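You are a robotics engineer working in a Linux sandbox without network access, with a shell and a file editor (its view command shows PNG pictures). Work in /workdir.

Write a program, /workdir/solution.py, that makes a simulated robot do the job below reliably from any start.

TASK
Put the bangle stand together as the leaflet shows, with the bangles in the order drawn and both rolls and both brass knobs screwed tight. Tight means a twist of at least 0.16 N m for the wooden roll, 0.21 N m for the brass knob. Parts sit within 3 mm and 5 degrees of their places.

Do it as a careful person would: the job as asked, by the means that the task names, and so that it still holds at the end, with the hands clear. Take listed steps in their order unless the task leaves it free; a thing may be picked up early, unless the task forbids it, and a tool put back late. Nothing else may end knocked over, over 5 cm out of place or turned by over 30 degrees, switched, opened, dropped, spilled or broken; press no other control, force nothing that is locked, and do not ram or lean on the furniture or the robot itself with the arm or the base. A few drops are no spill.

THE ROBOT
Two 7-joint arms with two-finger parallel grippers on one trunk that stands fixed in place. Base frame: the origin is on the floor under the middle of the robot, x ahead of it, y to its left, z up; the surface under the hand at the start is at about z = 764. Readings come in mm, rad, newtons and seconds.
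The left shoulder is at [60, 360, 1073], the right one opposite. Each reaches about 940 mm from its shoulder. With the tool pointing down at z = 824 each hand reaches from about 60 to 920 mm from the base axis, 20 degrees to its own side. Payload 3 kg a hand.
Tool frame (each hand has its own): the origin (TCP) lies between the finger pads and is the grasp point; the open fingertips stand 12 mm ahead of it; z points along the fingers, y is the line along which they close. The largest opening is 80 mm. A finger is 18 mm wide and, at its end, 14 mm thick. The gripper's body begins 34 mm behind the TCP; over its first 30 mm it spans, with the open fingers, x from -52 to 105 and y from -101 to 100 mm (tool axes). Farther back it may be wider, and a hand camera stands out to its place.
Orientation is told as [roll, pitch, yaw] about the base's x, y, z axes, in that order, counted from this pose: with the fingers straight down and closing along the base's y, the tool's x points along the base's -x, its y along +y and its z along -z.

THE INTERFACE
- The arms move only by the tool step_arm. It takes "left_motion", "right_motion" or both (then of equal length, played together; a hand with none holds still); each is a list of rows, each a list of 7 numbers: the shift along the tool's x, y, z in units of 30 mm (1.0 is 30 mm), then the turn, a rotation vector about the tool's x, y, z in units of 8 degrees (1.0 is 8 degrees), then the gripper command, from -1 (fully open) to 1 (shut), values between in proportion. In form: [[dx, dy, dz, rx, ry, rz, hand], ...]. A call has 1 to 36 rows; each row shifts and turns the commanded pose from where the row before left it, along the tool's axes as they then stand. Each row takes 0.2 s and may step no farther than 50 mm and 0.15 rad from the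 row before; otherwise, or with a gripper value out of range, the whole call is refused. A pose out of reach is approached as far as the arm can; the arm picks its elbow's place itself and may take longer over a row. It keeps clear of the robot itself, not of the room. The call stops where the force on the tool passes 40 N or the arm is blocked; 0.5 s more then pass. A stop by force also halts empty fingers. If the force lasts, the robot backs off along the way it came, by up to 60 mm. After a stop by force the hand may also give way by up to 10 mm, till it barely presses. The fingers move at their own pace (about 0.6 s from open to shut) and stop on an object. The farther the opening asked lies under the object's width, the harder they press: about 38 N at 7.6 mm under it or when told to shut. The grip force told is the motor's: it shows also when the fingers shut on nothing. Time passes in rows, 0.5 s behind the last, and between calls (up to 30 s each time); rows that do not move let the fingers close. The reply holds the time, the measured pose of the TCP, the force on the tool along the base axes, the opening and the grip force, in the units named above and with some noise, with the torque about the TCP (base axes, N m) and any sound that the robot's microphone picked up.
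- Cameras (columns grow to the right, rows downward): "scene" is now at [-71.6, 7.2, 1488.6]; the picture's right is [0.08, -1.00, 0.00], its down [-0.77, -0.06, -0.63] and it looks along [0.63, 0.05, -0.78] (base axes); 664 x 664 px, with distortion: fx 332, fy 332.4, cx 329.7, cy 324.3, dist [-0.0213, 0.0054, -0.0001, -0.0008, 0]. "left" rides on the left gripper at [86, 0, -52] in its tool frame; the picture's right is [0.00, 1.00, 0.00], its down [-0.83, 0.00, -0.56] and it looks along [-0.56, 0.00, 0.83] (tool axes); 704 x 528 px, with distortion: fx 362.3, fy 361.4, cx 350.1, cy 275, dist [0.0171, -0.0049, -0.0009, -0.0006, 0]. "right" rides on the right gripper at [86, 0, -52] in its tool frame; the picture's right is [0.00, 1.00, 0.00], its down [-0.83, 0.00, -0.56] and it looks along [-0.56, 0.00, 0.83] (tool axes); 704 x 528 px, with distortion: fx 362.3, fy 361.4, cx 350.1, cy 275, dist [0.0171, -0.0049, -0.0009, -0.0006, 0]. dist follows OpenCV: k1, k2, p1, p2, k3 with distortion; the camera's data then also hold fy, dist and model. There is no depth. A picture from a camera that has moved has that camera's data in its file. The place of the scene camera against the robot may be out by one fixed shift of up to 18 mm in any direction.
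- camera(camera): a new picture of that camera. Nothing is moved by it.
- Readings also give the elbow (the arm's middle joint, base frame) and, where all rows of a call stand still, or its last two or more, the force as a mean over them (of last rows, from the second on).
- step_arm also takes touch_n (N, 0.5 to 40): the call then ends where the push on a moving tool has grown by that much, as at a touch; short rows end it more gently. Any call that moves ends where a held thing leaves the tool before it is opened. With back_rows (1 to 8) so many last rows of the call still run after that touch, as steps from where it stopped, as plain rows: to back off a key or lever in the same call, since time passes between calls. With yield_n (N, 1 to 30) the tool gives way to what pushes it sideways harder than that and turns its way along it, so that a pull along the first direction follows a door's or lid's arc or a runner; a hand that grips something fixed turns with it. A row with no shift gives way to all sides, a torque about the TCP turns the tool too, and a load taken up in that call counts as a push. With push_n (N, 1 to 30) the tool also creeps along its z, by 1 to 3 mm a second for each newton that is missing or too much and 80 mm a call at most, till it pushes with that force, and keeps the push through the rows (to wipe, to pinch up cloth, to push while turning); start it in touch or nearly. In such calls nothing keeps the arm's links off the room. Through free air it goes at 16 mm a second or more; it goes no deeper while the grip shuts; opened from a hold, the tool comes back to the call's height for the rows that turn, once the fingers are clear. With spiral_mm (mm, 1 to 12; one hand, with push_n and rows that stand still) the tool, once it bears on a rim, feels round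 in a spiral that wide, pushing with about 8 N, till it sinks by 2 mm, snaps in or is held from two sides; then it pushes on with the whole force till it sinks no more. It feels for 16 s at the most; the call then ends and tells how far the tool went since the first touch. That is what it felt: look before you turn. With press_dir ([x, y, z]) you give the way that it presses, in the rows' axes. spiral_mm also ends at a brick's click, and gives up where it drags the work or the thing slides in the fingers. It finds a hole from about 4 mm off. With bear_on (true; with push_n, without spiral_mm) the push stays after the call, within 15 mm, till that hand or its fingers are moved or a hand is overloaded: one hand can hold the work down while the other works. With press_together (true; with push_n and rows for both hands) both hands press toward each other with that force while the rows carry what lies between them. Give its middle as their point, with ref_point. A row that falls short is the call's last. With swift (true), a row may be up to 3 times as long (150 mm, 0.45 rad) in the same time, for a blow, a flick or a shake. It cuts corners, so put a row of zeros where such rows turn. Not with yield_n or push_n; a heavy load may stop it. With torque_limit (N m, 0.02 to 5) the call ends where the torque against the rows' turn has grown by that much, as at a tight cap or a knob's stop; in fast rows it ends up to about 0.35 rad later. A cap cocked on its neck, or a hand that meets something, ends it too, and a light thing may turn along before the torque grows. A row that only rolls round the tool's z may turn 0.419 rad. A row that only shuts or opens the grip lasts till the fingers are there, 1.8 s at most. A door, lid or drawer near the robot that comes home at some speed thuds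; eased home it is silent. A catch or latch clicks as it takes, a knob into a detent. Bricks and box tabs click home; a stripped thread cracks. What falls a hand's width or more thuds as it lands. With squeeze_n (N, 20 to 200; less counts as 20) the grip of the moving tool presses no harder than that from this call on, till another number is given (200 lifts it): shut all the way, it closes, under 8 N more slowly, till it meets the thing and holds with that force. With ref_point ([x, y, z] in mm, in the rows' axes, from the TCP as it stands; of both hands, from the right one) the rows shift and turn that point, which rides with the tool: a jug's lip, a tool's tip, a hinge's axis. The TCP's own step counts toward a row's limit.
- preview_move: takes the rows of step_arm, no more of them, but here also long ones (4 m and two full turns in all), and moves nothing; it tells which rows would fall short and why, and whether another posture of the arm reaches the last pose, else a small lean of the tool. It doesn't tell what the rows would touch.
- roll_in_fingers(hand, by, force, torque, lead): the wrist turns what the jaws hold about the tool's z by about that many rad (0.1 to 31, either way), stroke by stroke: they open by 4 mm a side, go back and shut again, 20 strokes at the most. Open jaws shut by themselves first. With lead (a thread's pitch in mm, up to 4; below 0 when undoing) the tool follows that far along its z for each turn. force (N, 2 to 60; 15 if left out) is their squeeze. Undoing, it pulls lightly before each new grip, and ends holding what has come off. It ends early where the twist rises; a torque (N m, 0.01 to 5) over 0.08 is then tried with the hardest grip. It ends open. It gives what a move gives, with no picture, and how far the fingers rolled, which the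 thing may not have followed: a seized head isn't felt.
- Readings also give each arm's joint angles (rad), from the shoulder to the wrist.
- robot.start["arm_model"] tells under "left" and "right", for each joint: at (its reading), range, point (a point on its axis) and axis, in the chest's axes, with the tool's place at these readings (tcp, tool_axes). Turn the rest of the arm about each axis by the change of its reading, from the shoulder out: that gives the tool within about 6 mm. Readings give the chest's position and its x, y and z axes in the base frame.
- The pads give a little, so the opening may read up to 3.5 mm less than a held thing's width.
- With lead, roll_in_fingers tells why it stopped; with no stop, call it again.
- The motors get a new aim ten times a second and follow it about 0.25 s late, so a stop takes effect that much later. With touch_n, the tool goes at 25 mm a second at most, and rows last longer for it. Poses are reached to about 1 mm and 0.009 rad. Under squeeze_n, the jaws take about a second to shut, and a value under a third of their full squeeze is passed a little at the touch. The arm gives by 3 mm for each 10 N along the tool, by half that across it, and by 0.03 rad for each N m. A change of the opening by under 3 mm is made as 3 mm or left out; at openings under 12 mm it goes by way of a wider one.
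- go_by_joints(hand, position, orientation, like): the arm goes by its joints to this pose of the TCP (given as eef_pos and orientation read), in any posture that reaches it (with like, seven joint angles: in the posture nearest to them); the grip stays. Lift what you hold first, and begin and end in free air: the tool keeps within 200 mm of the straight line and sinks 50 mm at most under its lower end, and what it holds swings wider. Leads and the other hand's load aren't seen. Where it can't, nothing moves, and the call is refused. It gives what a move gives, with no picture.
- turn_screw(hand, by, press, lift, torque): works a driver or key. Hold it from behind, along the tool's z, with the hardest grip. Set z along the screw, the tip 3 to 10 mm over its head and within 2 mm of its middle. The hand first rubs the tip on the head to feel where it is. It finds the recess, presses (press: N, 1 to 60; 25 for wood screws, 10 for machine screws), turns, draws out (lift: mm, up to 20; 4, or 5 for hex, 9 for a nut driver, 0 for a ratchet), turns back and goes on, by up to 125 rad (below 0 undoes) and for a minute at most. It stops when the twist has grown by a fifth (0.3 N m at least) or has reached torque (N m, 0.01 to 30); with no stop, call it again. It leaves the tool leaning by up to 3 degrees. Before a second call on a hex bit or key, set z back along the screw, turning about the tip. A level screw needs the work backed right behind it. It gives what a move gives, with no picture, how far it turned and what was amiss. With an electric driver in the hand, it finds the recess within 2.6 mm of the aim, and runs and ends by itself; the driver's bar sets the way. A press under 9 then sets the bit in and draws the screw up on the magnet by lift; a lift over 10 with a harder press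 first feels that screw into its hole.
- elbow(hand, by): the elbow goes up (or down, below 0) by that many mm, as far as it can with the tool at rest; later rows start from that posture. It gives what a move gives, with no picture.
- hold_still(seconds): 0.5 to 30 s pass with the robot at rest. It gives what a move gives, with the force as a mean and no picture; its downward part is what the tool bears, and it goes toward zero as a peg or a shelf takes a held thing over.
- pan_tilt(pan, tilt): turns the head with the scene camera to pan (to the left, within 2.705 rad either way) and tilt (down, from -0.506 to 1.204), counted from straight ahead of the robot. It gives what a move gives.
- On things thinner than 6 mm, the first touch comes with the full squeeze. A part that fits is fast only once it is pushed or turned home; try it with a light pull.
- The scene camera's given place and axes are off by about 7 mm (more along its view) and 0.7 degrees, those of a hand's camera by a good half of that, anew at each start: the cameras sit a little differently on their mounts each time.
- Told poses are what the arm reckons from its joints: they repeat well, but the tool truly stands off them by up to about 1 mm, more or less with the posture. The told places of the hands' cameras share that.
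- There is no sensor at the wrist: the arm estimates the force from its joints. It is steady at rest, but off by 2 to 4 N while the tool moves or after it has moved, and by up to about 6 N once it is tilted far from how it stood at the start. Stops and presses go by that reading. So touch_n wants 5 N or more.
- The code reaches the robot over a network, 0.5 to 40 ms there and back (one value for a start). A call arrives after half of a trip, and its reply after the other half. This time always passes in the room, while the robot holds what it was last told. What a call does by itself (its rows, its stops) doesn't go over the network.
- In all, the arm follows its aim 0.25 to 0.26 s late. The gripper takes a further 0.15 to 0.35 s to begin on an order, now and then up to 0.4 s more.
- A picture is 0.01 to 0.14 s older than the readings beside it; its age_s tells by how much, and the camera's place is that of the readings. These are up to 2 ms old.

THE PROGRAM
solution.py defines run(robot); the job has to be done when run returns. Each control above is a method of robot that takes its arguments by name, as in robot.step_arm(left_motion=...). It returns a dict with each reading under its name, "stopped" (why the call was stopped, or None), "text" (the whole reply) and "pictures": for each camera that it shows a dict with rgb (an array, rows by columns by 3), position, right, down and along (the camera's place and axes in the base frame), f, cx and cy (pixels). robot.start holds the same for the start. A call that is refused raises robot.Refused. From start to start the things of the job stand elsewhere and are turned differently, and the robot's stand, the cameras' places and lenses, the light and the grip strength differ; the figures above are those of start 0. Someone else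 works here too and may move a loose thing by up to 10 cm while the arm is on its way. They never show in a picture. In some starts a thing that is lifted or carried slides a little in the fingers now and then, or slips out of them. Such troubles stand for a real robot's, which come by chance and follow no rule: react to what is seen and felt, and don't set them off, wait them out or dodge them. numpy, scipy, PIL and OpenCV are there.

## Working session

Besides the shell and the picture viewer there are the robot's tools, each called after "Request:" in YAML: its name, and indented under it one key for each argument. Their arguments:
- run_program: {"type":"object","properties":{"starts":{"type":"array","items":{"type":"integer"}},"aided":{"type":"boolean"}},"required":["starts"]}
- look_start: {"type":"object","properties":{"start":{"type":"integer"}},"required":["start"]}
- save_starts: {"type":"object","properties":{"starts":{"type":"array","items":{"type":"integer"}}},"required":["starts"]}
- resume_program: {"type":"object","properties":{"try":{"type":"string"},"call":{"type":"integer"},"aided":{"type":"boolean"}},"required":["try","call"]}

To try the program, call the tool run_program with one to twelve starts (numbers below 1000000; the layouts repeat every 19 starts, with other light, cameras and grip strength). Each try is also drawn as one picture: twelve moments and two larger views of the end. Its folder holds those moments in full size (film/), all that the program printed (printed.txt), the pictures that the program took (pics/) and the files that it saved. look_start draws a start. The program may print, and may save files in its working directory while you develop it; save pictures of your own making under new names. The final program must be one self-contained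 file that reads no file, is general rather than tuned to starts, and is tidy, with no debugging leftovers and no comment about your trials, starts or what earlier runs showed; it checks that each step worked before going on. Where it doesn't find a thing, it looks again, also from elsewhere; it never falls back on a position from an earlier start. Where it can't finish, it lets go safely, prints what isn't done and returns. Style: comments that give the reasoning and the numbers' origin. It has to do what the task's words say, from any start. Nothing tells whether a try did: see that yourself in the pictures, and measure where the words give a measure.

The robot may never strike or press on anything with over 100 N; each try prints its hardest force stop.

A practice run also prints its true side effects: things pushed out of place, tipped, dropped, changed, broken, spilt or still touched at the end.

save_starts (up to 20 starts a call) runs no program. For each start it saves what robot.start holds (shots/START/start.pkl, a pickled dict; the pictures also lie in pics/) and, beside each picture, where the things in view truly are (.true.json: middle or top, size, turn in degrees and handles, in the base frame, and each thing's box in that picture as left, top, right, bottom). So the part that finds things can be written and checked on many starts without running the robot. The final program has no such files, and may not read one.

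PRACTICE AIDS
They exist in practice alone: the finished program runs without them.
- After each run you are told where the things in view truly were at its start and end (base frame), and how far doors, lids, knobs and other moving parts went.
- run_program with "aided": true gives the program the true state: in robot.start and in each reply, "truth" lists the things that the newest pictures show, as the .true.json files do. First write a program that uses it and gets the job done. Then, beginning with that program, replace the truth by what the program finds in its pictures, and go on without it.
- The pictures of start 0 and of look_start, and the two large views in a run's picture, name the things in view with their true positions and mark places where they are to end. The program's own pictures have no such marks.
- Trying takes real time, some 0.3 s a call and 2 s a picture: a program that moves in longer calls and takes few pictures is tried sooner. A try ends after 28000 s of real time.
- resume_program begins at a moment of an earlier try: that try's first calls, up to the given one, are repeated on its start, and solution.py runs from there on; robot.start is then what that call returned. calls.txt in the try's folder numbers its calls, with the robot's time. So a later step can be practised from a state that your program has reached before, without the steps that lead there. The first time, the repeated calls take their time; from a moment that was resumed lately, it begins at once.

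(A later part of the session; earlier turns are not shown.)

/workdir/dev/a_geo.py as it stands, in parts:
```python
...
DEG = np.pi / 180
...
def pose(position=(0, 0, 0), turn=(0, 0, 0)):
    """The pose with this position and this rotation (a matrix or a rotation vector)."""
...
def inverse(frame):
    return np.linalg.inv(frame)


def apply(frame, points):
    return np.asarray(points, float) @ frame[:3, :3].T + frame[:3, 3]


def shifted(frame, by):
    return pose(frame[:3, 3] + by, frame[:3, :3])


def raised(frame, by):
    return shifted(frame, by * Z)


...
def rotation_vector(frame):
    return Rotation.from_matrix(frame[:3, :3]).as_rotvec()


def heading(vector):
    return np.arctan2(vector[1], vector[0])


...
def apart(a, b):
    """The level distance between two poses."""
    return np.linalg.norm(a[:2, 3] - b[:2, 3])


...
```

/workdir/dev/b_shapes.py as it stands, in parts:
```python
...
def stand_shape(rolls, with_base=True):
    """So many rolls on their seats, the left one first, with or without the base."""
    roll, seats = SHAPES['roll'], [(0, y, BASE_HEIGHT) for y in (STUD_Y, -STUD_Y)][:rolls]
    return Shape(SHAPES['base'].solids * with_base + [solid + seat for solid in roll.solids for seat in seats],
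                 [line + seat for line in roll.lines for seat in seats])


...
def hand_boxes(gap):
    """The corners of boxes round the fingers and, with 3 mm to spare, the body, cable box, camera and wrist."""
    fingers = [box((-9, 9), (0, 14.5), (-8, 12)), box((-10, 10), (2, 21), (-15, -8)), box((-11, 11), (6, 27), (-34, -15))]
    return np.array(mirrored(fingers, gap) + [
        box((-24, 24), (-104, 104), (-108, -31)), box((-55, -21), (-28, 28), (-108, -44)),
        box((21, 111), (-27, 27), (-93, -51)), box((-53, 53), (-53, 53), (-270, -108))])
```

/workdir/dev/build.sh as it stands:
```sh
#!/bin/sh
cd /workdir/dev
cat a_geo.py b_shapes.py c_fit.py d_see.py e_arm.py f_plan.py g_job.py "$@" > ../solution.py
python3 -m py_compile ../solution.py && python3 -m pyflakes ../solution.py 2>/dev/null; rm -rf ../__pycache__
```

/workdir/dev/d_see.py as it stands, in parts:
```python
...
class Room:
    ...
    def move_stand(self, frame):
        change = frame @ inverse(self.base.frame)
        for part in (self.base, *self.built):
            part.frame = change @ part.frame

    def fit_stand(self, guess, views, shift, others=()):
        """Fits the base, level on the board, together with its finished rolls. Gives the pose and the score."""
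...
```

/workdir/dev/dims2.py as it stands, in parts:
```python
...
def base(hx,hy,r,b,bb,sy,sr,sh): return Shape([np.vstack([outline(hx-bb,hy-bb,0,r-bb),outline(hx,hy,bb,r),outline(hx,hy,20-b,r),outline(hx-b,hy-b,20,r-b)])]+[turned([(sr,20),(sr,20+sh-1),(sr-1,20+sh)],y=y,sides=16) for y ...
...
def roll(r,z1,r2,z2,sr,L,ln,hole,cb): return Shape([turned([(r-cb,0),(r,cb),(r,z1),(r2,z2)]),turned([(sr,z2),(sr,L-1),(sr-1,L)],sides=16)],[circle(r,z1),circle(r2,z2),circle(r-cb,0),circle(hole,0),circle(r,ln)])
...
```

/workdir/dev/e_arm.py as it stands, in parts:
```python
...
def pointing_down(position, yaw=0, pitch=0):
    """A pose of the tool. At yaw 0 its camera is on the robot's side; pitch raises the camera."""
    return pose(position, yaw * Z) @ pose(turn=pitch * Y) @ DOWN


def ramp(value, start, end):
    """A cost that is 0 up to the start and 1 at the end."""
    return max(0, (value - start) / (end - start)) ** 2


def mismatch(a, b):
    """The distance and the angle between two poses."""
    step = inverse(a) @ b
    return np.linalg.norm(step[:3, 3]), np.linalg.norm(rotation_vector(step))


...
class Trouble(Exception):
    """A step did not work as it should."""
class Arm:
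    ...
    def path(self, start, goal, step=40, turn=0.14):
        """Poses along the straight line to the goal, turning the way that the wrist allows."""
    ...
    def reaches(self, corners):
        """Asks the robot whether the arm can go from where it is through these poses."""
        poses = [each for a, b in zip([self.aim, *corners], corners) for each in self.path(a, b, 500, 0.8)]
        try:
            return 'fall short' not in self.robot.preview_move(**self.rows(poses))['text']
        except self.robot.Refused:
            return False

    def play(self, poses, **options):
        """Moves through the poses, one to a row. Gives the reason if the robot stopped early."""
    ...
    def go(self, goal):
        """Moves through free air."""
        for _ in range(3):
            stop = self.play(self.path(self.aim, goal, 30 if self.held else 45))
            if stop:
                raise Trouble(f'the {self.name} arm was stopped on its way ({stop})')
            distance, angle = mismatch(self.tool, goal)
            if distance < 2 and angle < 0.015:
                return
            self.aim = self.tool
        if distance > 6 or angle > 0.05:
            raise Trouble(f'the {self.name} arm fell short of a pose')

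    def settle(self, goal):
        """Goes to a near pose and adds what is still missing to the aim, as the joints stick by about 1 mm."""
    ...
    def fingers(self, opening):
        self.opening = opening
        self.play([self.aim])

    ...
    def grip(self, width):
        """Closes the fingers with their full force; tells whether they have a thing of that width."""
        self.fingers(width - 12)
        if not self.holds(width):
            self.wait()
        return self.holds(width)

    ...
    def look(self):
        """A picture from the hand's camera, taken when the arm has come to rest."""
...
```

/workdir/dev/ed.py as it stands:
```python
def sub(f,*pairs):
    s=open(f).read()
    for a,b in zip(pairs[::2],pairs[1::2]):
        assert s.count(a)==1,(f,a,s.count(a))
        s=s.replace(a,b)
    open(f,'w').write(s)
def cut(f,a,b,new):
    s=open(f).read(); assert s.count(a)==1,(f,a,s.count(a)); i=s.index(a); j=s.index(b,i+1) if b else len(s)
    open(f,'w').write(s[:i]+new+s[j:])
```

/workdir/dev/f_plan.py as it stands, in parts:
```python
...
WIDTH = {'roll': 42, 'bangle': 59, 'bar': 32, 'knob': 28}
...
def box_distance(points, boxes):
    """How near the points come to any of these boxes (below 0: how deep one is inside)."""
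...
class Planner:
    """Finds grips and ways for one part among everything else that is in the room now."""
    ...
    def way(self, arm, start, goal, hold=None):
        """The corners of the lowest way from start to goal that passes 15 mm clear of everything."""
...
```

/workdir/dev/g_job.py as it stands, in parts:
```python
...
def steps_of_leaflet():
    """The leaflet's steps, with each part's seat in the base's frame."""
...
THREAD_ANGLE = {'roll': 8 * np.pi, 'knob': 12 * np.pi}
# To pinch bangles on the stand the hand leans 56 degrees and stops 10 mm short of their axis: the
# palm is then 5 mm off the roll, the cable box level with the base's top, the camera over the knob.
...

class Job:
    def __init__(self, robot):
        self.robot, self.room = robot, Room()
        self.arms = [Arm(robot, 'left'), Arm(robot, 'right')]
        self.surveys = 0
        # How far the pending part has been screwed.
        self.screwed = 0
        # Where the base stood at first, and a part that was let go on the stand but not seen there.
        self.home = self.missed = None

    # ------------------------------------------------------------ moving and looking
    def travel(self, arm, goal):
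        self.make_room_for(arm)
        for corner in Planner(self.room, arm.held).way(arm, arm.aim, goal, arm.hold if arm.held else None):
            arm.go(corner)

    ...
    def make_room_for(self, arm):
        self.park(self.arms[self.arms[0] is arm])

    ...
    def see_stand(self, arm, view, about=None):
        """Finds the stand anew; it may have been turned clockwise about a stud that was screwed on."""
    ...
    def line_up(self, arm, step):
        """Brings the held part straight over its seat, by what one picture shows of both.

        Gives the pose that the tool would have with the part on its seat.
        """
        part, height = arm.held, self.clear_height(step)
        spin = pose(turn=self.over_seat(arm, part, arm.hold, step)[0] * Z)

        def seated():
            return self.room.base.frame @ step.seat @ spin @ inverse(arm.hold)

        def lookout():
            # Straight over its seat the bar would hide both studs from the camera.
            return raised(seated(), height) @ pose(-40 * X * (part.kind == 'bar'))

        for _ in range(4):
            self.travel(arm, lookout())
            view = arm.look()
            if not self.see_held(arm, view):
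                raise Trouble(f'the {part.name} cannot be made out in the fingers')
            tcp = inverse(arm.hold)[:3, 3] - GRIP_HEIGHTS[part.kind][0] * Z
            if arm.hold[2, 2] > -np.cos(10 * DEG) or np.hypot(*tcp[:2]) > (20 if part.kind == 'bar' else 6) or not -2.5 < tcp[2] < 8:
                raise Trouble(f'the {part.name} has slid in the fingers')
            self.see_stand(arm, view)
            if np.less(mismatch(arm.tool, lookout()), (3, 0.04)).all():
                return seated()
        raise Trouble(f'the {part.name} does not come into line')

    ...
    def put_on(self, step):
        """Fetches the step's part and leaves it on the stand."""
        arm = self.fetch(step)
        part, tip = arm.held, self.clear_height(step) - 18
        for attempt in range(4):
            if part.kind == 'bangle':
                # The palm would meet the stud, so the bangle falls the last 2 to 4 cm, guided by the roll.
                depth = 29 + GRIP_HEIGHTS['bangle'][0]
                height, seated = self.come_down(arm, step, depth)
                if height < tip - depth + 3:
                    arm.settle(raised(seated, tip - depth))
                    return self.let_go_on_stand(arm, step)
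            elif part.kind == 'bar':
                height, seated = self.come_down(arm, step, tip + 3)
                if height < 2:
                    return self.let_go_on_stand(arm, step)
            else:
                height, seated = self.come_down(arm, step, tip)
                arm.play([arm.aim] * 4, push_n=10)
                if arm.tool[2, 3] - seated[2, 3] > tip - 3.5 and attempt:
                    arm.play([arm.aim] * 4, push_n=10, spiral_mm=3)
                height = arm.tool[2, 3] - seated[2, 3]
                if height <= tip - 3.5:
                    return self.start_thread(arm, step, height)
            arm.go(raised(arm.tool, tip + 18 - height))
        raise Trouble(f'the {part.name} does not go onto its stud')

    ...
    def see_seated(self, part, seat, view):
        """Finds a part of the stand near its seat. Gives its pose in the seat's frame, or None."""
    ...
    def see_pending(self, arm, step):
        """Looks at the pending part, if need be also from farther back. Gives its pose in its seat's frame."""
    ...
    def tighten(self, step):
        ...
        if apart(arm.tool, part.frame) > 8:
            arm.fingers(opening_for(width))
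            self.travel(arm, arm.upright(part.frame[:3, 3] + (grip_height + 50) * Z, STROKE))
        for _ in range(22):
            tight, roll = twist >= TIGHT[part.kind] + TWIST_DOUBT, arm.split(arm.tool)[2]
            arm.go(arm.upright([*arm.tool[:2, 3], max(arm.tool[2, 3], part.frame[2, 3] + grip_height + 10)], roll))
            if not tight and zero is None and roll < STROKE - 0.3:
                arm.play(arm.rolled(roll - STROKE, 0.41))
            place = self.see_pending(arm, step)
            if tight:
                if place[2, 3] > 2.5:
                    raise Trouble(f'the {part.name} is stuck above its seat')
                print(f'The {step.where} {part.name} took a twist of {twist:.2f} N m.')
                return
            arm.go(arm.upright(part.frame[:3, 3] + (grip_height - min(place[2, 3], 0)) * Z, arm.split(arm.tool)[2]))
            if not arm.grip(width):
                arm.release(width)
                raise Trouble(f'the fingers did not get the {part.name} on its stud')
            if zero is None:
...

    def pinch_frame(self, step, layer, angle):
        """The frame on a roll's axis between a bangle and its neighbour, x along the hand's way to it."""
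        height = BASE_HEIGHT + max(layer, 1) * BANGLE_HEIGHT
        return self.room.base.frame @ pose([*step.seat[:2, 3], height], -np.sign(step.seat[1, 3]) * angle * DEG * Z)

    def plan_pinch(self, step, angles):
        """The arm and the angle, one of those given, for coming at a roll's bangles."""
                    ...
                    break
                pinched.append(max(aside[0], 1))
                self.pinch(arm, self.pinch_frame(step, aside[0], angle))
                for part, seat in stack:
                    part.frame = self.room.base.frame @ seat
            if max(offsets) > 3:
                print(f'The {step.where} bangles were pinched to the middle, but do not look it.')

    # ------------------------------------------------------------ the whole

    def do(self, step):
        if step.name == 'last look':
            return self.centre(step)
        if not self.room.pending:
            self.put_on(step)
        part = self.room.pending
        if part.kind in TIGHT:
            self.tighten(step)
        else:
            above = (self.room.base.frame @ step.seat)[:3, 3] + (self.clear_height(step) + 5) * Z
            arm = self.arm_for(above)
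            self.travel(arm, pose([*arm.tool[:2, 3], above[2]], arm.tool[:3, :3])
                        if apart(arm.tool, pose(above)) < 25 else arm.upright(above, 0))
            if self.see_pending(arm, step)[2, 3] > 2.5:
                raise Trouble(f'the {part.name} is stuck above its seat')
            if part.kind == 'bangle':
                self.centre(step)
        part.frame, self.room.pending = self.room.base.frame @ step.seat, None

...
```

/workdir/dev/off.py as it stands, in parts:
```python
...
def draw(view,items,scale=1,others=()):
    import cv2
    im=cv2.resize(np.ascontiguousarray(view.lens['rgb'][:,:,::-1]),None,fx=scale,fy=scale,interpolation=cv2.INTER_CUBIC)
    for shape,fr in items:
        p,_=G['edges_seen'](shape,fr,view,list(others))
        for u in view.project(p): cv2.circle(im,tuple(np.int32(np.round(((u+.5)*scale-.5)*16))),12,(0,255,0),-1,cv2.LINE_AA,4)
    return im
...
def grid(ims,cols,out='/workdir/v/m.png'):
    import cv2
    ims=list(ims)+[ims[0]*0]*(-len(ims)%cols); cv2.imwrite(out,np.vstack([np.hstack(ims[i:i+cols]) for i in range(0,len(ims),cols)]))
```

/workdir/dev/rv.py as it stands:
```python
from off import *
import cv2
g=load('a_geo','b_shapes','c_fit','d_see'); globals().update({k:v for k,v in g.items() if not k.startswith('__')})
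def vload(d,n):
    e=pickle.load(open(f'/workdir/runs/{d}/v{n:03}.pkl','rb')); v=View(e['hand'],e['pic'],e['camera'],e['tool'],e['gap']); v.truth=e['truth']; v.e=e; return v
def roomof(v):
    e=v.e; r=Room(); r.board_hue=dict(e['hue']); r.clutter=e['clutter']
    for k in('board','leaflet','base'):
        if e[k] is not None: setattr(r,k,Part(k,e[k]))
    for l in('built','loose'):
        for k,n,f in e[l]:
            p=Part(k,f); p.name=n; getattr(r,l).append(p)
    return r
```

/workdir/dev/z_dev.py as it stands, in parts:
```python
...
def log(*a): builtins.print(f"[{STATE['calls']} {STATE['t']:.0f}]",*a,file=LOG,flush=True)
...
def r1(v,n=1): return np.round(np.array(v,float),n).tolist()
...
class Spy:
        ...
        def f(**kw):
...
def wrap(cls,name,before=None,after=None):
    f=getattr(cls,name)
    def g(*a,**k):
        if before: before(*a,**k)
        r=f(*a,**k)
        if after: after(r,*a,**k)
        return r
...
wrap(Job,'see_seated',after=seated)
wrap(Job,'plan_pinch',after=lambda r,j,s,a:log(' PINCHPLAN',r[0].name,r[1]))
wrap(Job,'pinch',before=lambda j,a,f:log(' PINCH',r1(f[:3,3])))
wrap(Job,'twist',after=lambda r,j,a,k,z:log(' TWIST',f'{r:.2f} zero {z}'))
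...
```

```bash
cd /workdir; W=200 dev/lg 012_start26 70 160 'fit [0-9.]+ moved.* (rolls|bangle@)' | sed -E 's/fit ([0-9.]+) moved[^ ]* [0-9.]*deg/fit \1/' | awk '{n=substr($1,2)+0} n<100 || !/\] \. /' | head -90
```

```text
[70 618] . l 2 [579.7,-145.6,810.8] F [2.3,0.6,2.4] Tz -0.12 g 80.0 0.0 
[71 618] . l 1 [579.6,-144.8,811.1] F [2.5,-0.1,2.2] Tz 0.07 g 80.0 0.0 
[72 619] . l 1 [579.1,-143.8,811.5] F [1.7,0.5,1.7] Tz -0.09 g 80.0 0.0 
[73 620] . l 1 [579.9,-145.1,810.1] F [1.9,0.8,1.7] Tz -0.07 g 80.0 0.1 
[74 622] . l 4 touch_n: 8 [593.1,-141.6,810.5] F [1.6,-1.7,0.3] Tz 0.09 g 80.0 0.0 
[75 623] . l 1 [592.9,-141.5,811.2] F [1.7,-1.5,1.4] Tz 0.1 g 80.0 0.1 
[76 624] . l 1 [594.7,-141.3,811.7] F [1.8,-1.1,0.9] Tz -0.03 g 80.0 0.2 
[77 624] . l 1 [592.6,-140.9,810.1] F [2.0,-1.3,1.1] Tz -0.06 g 80.0 0.1 
[78 625] . l 1 [592.3,-140.7,811.2] F [1.7,-1.4,1.3] Tz -0.12 g 80.0 0.1 
[79 626] . l 1 [592.4,-140.5,811.3] F [1.3,-1.3,2.2] Tz 0.1 g 56.9 37.5 
[80 628] . l 1 [592.4,-140.5,811.3] F [1.2,-1.3,2.1] Tz 0.08 g 79.8 0.1 
[81 628] . l 1 [580.7,-145.1,811.1] F [2.4,-0.4,1.4] Tz 0.13 g 79.8 0.1 
[82 629] . l 2 [496.8,-166.8,836.3] F [2.0,-1.6,1.0] Tz -0.04 g 79.8 0.0 
[83 630] . l 1 [497.1,-167.3,836.0] F [2.5,-1.6,1.1] Tz -0.04 g 79.8 0.1 
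[84 630] look 9 l[497.1,-167.3,836.0] sw[14.0,-54.0] roll-0.17
[84 630] fit 0.56 base@[604.3,-80.3,789.5] lean0.3 err[1.3,-0.3,0.5] yaw-90.0 hd-0.4
[84 630] SEATED blue bangle [3.8,1.5,0.1] true [4.0,2.0]
[85 637] . l 28 [330.8,479.7,1078.6] F [-0.2,-0.9,0.9] Tz 0.02 g 79.8 0.0 
[86 637] PINCHPLAN right 90
[87 641] . r 17 [602.3,-248.7,835.4] F [3.7,-2.2,0.8] Tz 0.4 g 70.1 0.0 
[88 642] . r 1 [602.3,-248.7,835.3] F [3.1,-1.7,0.1] Tz 0.31 g 80.0 0.0 
[89 642] . r 1 [602.4,-248.7,835.3] F [3.0,-1.7,0.1] Tz 0.3 g 80.0 0.0 
[90 642] look 10 r[602.4,-248.7,835.3] sw[56.0,-0.0] roll-1.42
[90 642] fit 0.51 base@[599.5,-78.9,788.1] lean0.2 err[-3.5,1.1,-0.9] yaw-90.0 hd0.6
[90 642] SEATED blue bangle [3.2,2.2,-0.0] true [4.0,2.0]
[90 642] PINCH [600.1,-136.9,806.3]
[91 644] . r 1 [601.6,-246.9,822.1] F [2.9,0.4,-0.4] Tz 0.35 g 80.0 0.0 
[92 645] . r 2 [600.7,-161.4,809.3] F [2.3,1.5,-4.3] Tz 0.2 g 80.0 0.0 
[93 645] . r 1 [600.6,-160.5,809.4] F [2.4,-0.1,-2.5] Tz 0.29 g 80.0 0.0 
[94 646] . r 1 [599.5,-160.3,810.1] F [2.2,-0.2,-2.5] Tz 0.25 g 80.0 0.1 
[95 647] . r 1 [600.8,-160.6,810.4] F [4.6,-0.3,-1.1] Tz 0.47 g 80.0 0.1 
[96 648] . r 4 touch_n: 8 [601.0,-147.4,810.1] F [1.9,0.5,-1.0] Tz 0.34 g 80.0 0.2 
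[97 649] . r 1 [600.0,-147.3,809.1] F [2.4,0.5,-0.7] Tz 0.38 g 80.0 0.0 
[98 650] . r 1 [600.6,-146.2,810.3] F [2.3,-0.1,-0.4] Tz 0.26 g 80.0 0.1 
[99 650] . r 1 [600.8,-147.1,809.2] F [3.6,0.5,-0.9] Tz 0.41 g 80.0 0.1 
[105 656] PRINT Trying again,as the fingers did not get round the bangles.
[110 664] look 11 l[573.8,140.0,1080.2] sw[-0.0,34.0] roll0.90
[113 667] look 12 l[700.0,95.5,1079.7] sw[-0.0,12.0] roll1.08
[119 676] look 13 r[573.1,-288.1,1081.3] sw[-0.0,34.0] roll-0.83
[122 678] look 14 r[699.3,-243.5,1080.7] sw[-0.0,12.0] roll-0.92
[123 680] SURVEY True real 1619 leaflet 0.56 [901.0,14.0,897.0] L1 | base 0.00 [602.0,-56.0,781.0] L0 | roll 0.00 [603.0,2.0,824.0] L0 | roll 0.00 [600.0,-114.0,824.0] L0 | red bangle 0.00 [603.0,2.0,
[123 680] STEP blue bangle right real 1619
[126 704] look 15 l[600.5,-114.4,902.7] sw[-0.0,-0.0] roll0.00
[126 704] fit 0.61 base@[602.0,-54.2,787.4] lean0.1 err[-1.0,-0.2,-1.6] yaw-92.0 hd-1.6
[126 704] SEATED blue bangle [2.5,0.8,0.0] true [2.9,2.1]
[126 704] ONSTAND blue bangle [2.5,0.8,0.0] lean0.0 screwed0.00
[127 704] PINCHPLAN left 15
[132 710] look 16 l[493.9,-137.7,834.3] sw[13.0,-55.0] roll-0.23
[132 710] fit 0.54 base@[603.4,-53.7,788.1] lean0.3 err[0.4,0.3,-0.9] yaw-92.0 hd-1.5
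[132 710] SEATED blue bangle [2.9,1.8,0.1] true [2.9,2.1]
[135 718] PINCHPLAN right 90
[139 723] look 17 r[597.6,-221.5,835.0] sw[56.0,-2.0] roll-1.50
[139 723] fit 0.51 base@[599.6,-53.2,787.6] lean0.2 err[-3.4,0.8,-1.4] yaw-92.0 hd-0.7
[139 723] SEATED blue bangle [2.4,2.6,-0.1] true [3.0,2.0]
[139 723] PINCH [598.9,-111.5,806.0]
[156 737] look 18 r[597.4,-222.2,834.2] sw[56.0,-0.0] roll-1.49
[156 737] fit 0.52 base@[599.5,-53.8,787.9] lean0.2 err[-3.5,0.2,-1.1] yaw-92.0 hd-0.6
[156 737] SEATED blue bangle [-1.3,3.4,-0.1] true [-1.0,2.0]
[156 737] DONE base@[599.5,-53.7,787.9] lean0.2 err[-3.5,0.3,-1.1] yaw-92.0 | blue bangle@[598.9,-111.6,799.1] lean0.2 err[-1.1,-1.6,-0.9] tilt0 yaw-46.0
```

```bash
cd /workdir; W=200 dev/lg 012_start26 99 105 'fit '; W=200 dev/lg 012_start26 139 156 'fit [0-9.]+ moved.* (bangle@)' | sed -E 's/fit ([0-9.]+) moved[^ ]* [0-9.]*deg/fit \1/'; cd dev; cat > /tmp/vv.py <<'E'
import sys; sys.path.insert(0,'/workdir/dev')
from rv import *
ims=[]
for n in map(int,sys.argv[2:]):
    v=vload(sys.argv[1],n); r=roomof(v)
    fr,sc=r.fit_stand(r.base.frame,[v],3.5); r.move_stand(fr)
    im=draw(v,[(stand_shape(2),fr)],1,[(p.shape,p.frame,1) for p in r.built if p.kind!='roll']+[(v.fingers,v.tool,1.5)])
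    ims.append(im[::-1,::-1])
grid(ims,2)
E
python3 /tmp/vv.py 012_start26 3 8 10 18
```

```text
[99 650] . r 1 [600.8,-147.1,809.2] F [3.6,0.5,-0.9] Tz 0.41 g 80.0 0.1 
[100 651] . r 1 [599.5,-147.0,810.3] F [3.8,0.2,-1.4] Tz 0.4 g 80.0 0.0 
[101 652] . r 1 [599.2,-147.0,809.6] F [4.8,1.1,-0.8] Tz 0.54 g 45.1 0.0 
[102 654] . r 4 [599.1,-147.2,810.2] F [4.8,0.3,-0.8] Tz 0.47 g 48.1 0.1 
[103 655] . r 1 [599.1,-147.2,810.2] F [4.8,0.3,-0.9] Tz 0.47 g 80.0 0.0 
[104 656] . r 1 [600.1,-160.7,809.2] F [5.8,0.5,-1.6] Tz 0.61 g 80.0 0.1 
[105 656] . r 2 [601.2,-246.2,834.1] F [1.9,0.9,-2.4] Tz 0.27 g 80.0 0.1 
[105 656] PRINT Trying again,as the fingers did not get round the bangles.
[139 723] look 17 r[597.6,-221.5,835.0] sw[56.0,-2.0] roll-1.50
[139 723] fit 0.51 base@[599.6,-53.2,787.6] lean0.2 err[-3.4,0.8,-1.4] yaw-92.0 hd-0.7
[139 723] fit 0.64 rolls hd-0.7
[139 723] SEATED blue bangle [2.4,2.6,-0.1] true [3.0,2.0]
[139 723] PINCH [598.9,-111.5,806.0]
[140 724] . r 1 [596.6,-221.1,823.7] F [2.9,-0.9,0.4] Tz 0.3 g 80.0 0.0 
[141 725] . r 2 [598.8,-134.5,810.1] F [1.7,1.5,-1.6] Tz 0.31 g 80.0 0.0 
[142 726] . r 1 [598.1,-135.6,810.4] F [3.0,1.1,-2.3] Tz 0.45 g 80.0 0.0 
[143 727] . r 1 [598.3,-135.9,809.1] F [3.3,0.5,-1.4] Tz 0.51 g 80.0 0.1 
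[144 727] . r 1 [599.0,-134.8,809.4] F [3.2,0.6,-1.7] Tz 0.46 g 80.0 0.2 
[145 729] . r 4 touch_n: 8 [599.5,-121.1,809.7] F [4.2,-1.7,-1.0] Tz 0.42 g 80.0 0.1 
[146 729] . r 1 [598.3,-121.0,810.3] F [4.8,0.2,-2.3] Tz 0.45 g 80.0 0.0 
[147 730] . r 1 [599.4,-121.3,809.5] F [4.2,0.0,-2.8] Tz 0.48 g 80.0 0.0 
[148 731] . r 1 [598.8,-121.1,809.6] F [4.7,0.2,-2.6] Tz 0.52 g 80.0 0.1 
[149 732] . r 1 [598.1,-122.0,809.2] F [4.1,-0.9,-1.9] Tz 0.59 g 80.0 0.0 
[150 733] . r 1 [598.1,-122.0,809.3] F [3.9,-1.0,-1.9] Tz 0.58 g 56.7 37.0 
[151 734] . r 1 [598.2,-122.1,809.3] F [3.9,-1.0,-2.1] Tz 0.59 g 79.8 0.0 
[152 735] . r 1 [598.3,-133.9,811.1] F [2.7,0.6,-1.3] Tz 0.23 g 79.8 0.2 
[153 735] . r 1 [598.6,-136.4,809.2] F [1.7,1.6,-1.3] Tz 0.22 g 79.8 0.1 
[154 736] . r 2 [597.3,-222.2,834.5] F [2.2,2.6,-1.1] Tz 0.29 g 79.8 0.0 
[155 737] . r 1 [597.4,-222.2,834.2] F [2.4,2.4,-1.0] Tz 0.32 g 79.8 0.0 
[156 737] look 18 r[597.4,-222.2,834.2] sw[56.0,-0.0] roll-1.49
[156 737] fit 0.52 base@[599.5,-53.8,787.9] lean0.2 err[-3.5,0.2,-1.1] yaw-92.0 hd-0.6
[156 737] fit 0.65 rolls hd-0.6
[156 737] SEATED blue bangle [-1.3,3.4,-0.1] true [-1.0,2.0]
[156 737] DONE base@[599.5,-53.7,787.9] lean0.2 err[-3.5,0.3,-1.1] yaw-92.0 | blue bangle@[598.9,-111.6,799.1] lean0.2 err[-1.1,-1.6,-0.9] tilt0 yaw-46.0
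```

View /workdir/v/m.png

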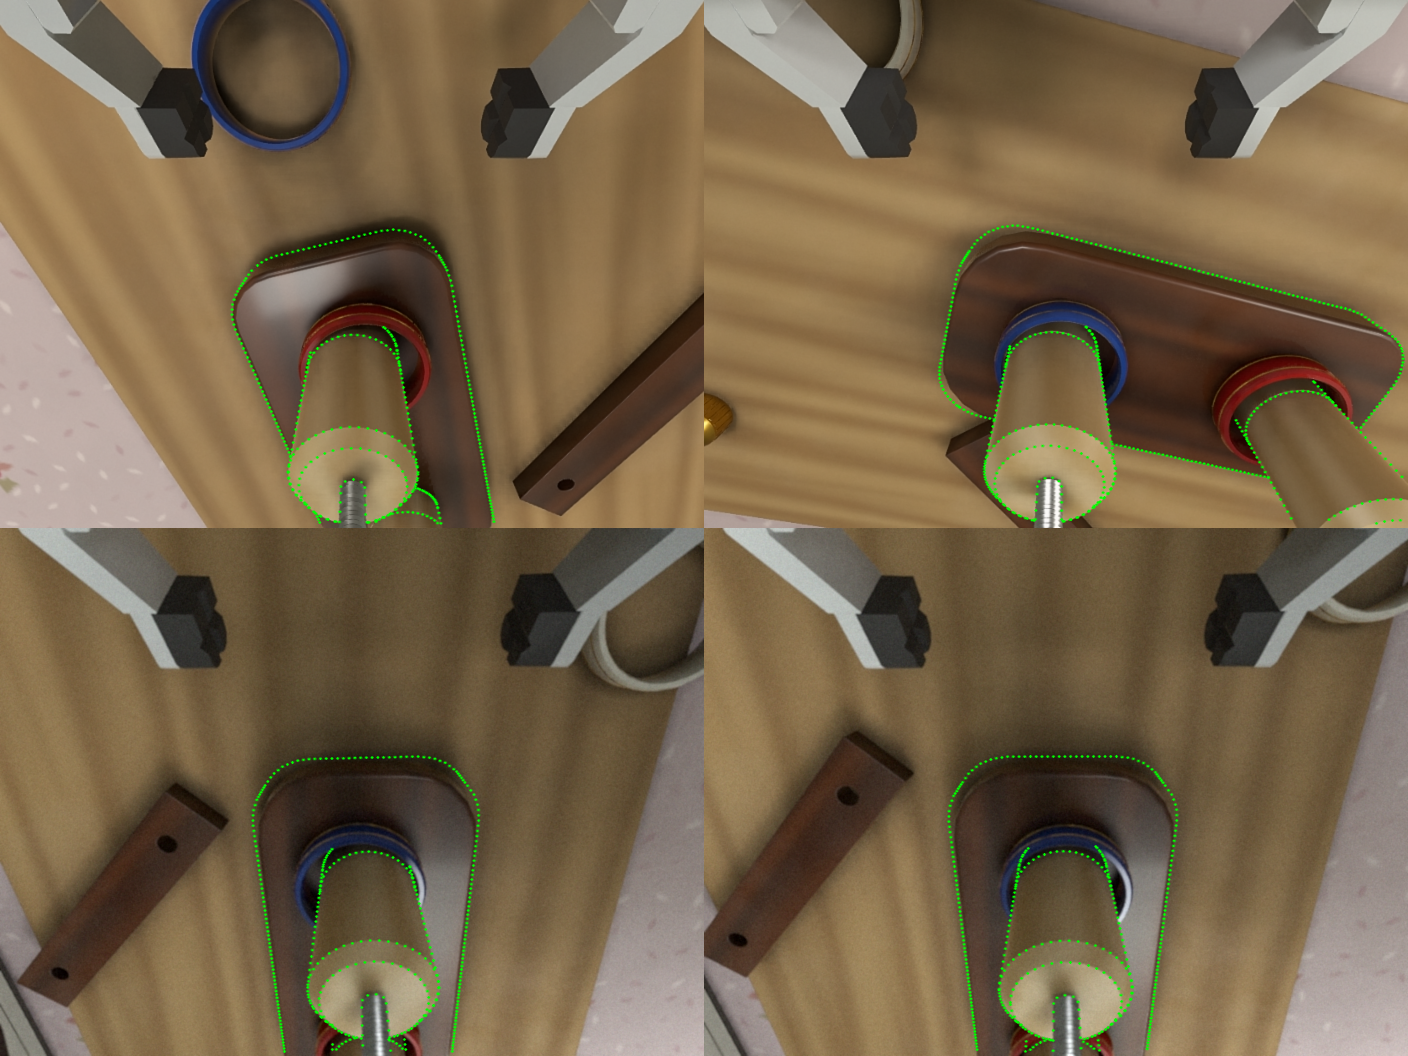

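```bash
cd /workdir/dev; python3 - <<'E'
from ed import *
cut('g_job.py','# To pinch bangles on the stand','\n\nclass Job','''# To take a bangle on the stand the hand leans 66 degrees, its TCP 2.5 mm short of the roll's axis and
# 16 mm over the bangle's underside. Palm and fingertips then keep about 4 mm from roll and base.
PINCH = pointing_down((-2.5, 0, 16), np.pi, 66 * DEG)
STAND_OFF = shifted(PINCH, (-80, 0, 30))
''')
cut('g_job.py','    def pinch_frame(','    # ------------------------------------------------------------ the whole','''    def plan_pinch(self, seat):
        """The arm for taking the bangles over a seat from the robot's side, and a turn to suit the room."""
        planner, options = Planner(self.room), []
        loose = np.vstack([self.room.clutter] + [part.cloud for part in self.room.loose])
        for angle, arm in itertools.product((0, 15, 30, 75, 90), self.arms):
            # Turned toward the stand's end, the palm swings away from the other roll.
            turn = pose(turn=-np.sign(seat[1, 3]) * angle * DEG * Z)
            tools = [self.room.base.frame @ seat @ turn @ each for each in (STAND_OFF, PINCH)]
            room = min(box_distance(apply(inverse(tool), loose), hand_boxes(80)) for tool in tools)
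            cost = angle / 30 + max(map(arm.strain, tools)) + ramp(-room, -3, 0) + mismatch(arm.tool, tools[0])[0] / 1000
            options.append((cost, arm, turn, tools))
        for cost, arm, turn, tools in sorted(options, key=lambda each: each[0]):
            if cost < np.inf:
                self.make_room_for(arm)
                if arm.reaches(planner.way(arm, arm.aim, tools[0]) + tools[1:]):
                    return arm, turn
        raise Trouble('no arm reaches round the bangles')

    def shift_bangle(self, arm, frame, ahead):
        """Takes a bangle that lies so far ahead of the frame (along its x), and moves it onto the frame.

        Across that line the closing fingers centre it by themselves.
        """
        forward = frame[:3, 0]
        tool = shifted(frame @ PINCH, min(ahead, 0) * forward)
        near = shifted(tool, 6 * Z - 32 * forward)
        arm.go(near)
        try:
            if arm.play(arm.path(near, tool, 4), touch_n=8) or not arm.grip(WIDTH['bangle']):
                raise Trouble('the fingers did not get round a bangle')
            gripped = (arm.tool - frame @ PINCH)[:3, 3] @ forward
            arm.settle(shifted(frame @ PINCH, (gripped - ahead) * forward + 0.5 * Z))
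        finally:
            arm.fingers(80)
            arm.go(near)

    def centre(self, step):
        """Looks at the bangles on a roll and centres those that lie aside, the lowest first."""
        stack = [(part, done.seat) for part, done in zip(self.room.built, steps_of_leaflet())
                 if part.kind == 'bangle' and done.where == step.where]
        arm, turn = self.plan_pinch(stack[0][1])
        arm.fingers(80)
        shifts, correction = [], 0
        while True:
            self.travel(arm, self.room.base.frame @ stack[0][1] @ turn @ STAND_OFF) if not shifts else arm.go(
                self.room.base.frame @ stack[0][1] @ turn @ STAND_OFF)
            view = arm.look()
            self.see_stand(arm, view)
            places = [self.see_seated(part, seat, view) for part, seat in stack[::-1]][::-1]
            offsets = [None if place is None else (inverse(turn) @ place)[:2, 3] for place in places]
            if shifts and offsets[shifts[-1]] is not None:
                # What is left across the fingers is the error of the camera's mount.
                correction = np.clip(correction - offsets[shifts[-1]][1], -2.5, 2.5)
            # The pictures measure to about 1 mm, which leaves 2 of the 3 mm allowed.
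            aside = [layer for layer, offset in enumerate(offsets) if shifts.count(layer) < 3
                     and (layer not in shifts if offset is None else np.hypot(*offset) > CENTRED)]
            if not aside:
                break
            layer = aside[0]
            shifts.append(layer)
            frame = self.room.base.frame @ stack[layer][1] @ turn @ pose(correction * Y)
            self.shift_bangle(arm, frame, 0 if offsets[layer] is None else np.clip(offsets[layer][0], -5.5, 5.5))
            for part, seat in stack[layer:]:
                part.frame = self.room.base.frame @ seat
        for (part, _), offset in zip(stack, offsets):
            if offset is not None and np.hypot(*offset) > 3:
                raise Trouble(f'the {part.name} stays {np.hypot(*offset):.1f} mm off its place')

''')
sub('g_job.py','''STAND_OFF = shifted(PINCH, (-80, 0, 30))
''','''STAND_OFF = shifted(PINCH, (-80, 0, 30))
# The pictures measure a bangle's place to about 1 mm; this keeps it safely within the 3 mm allowed.
CENTRED = 1.6
''','''            # The pictures measure to about 1 mm, which leaves 2 of the 3 mm allowed.
''','','''        shifts, correction = [], 0
        while True:
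            self.travel(arm, self.room.base.frame @ stack[0][1] @ turn @ STAND_OFF) if not shifts else arm.go(
                self.room.base.frame @ stack[0][1] @ turn @ STAND_OFF)
''','''        stand_off = self.room.base.frame @ stack[0][1] @ turn @ STAND_OFF
        self.travel(arm, stand_off)
        shifts, correction = [], 0
        while True:
''','''            for part, seat in stack[layer:]:
''','''            arm.go(stand_off)
            for part, seat in stack[layer:]:
''','''            if self.see_pending(arm, step)[2, 3] > 2.5:
''','''            place = self.see_pending(arm, step)
            if place[2, 3] > 2.5:
''','''            if part.kind == 'bangle':
                self.centre(step)
''','''            if part.kind == 'bangle' and np.hypot(*place[:2, 3]) > CENTRED:
                self.centre(step)
''','''                if height < tip - depth + 3:
                    arm.settle(raised(seated, tip - depth))
''','''                if height < tip - depth + 3:
''')
sub('e_arm.py','''        for _ in range(3):
            distance, angle = mismatch(self.tool, goal)
            if apart(self.tool, goal) < 0.35 and distance < 1 and angle < 0.008:
                return
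            self.play(self.path(self.aim, self.aim @ inverse(self.tool) @ goal))
''','''        for _ in range(4):
            distance, angle = mismatch(self.tool, goal)
            if apart(self.tool, goal) < 0.5 and distance < 1.2 and angle < 0.008:
                return
            # The joints jump a little as they come free, so two thirds of the error are enough.
            missing = inverse(self.tool) @ goal
            self.play(self.path(self.aim, self.aim @ pose(0.65 * missing[:3, 3], 0.65 * rotation_vector(missing))))
''')
sub('z_dev.py',"r[0].name,r[1]))","r[0].name,round(heading(r[1][:3,0])/DEG)))","wrap(Job,'plan_pinch',after=lambda r,j,s,a:","wrap(Job,'plan_pinch',after=lambda r,j,s:",
"wrap(Job,'pinch',before=lambda j,a,f:log(' PINCH',r1(f[:3,3])))","wrap(Job,'shift_bangle',before=lambda j,a,f,ah:log(' PINCH',r1(f[:3,3]),r1(ah)))")
E
./build.sh z_dev.py; echo "011_start26 43 2 300" > resume.txt
```

```text
(no output)
```

Request:
resume_program:
  try: "011_start26"
  call: 328
  aided: true

```text
start 26: the program crashed; ended at 1044 s after 412 calls; force stops 0; side effects: none; picture: runs/013_start26/film.png
truly, at the start (base frame, mm): bangle stand base middle [594.0, -73.0, 789.0], turned -89.0 degrees; top bar middle [737.0, -104.0, 779.0], turned 49.0 degrees; red bangle middle [613.0, -252.0, 780.0], turned -89.0 degrees; yellow bangle middle [513.0, 201.0, 780.0], turned -89.0 degrees; green bangle middle [530.0, -379.0, 780.0], turned -168.0 degrees; blue bangle middle [605.0, 108.0, 780.0], turned -89.0 degrees; white bangle middle [484.0, -250.0, 780.0], turned -103.0 degrees; purple bangle middle [608.0, 203.0, 780.0], turned -89.0 degrees; wooden roll middle [709.0, 49.0, 794.0], turned -141.0 degrees; wooden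 roll middle [769.0, -259.0, 794.0], turned -13.0 degrees; brass knob middle [698.0, 180.0, 783.0], turned -89.0 degrees; brass knob middle [709.0, -320.0, 783.0], turned -89.0 degrees; bangle stand kit board middle [629.0, -72.0, 768.0], turned -89.0 degrees; bangle stand leaflet middle [928.0, 19.0, 897.0], turned -88.0 degrees; rubber mallet middle [710.0, -550.0, 793.0], turned 6.0 degrees; right tool box catch middle [688.0, -727.0, 896.0], turned to 0.0 degrees (shut 0.0, open 100.0)
truly, at the end (base frame, mm): bangle stand base middle [606.0, -79.0, 789.0], turned -91.0 degrees; top bar middle [606.0, -80.0, 865.0], turned 89.0 degrees; red bangle middle [604.0, -23.0, 800.0], turned -45.0 degrees; yellow bangle middle [607.0, -23.0, 814.0], turned -39.0 degrees; green bangle middle [607.0, -25.0, 828.0], turned -87.0 degrees; blue bangle middle [605.0, -140.0, 800.0], turned -156.0 degrees; white bangle middle [609.0, -138.0, 814.0], turned -106.0 degrees; purple bangle middle [605.0, -141.0, 828.0], turned -176.0 degrees; wooden roll middle [606.0, -137.0, 838.0], turned -86.0 degrees; wooden roll middle [607.0, -21.0, 838.0], turned 116.0 degrees; brass knob middle [607.0, -21.0, 882.0], turned -27.0 degrees; brass knob middle [710.0, -321.0, 783.0], turned -89.0 degrees; bangle stand kit board middle [630.0, -73.0, 768.0], turned -89.0 degrees; bangle stand leaflet middle [928.0, 19.0, 897.0], turned -88.0 degrees; yellow t-shirt middle [426.0, -728.0, 775.0], its own corners (two of the hem, then the upper outer ends) [[536.0, -700.0, 777.0], [535.0, -775.0, 772.0], [456.0, -794.0, 773.0], [455.0, -664.0, 775.0]], the middle of its top edge [538.0, -723.0, 773.0], 29% lying open
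truly, parts that move: right tool box catch turns from 0 (shut) to 100 (open) degrees: 0 at the start, 0 to 0 on the way, 0 at the end
The left knob took a twist of 0.35 N m.
limit
```

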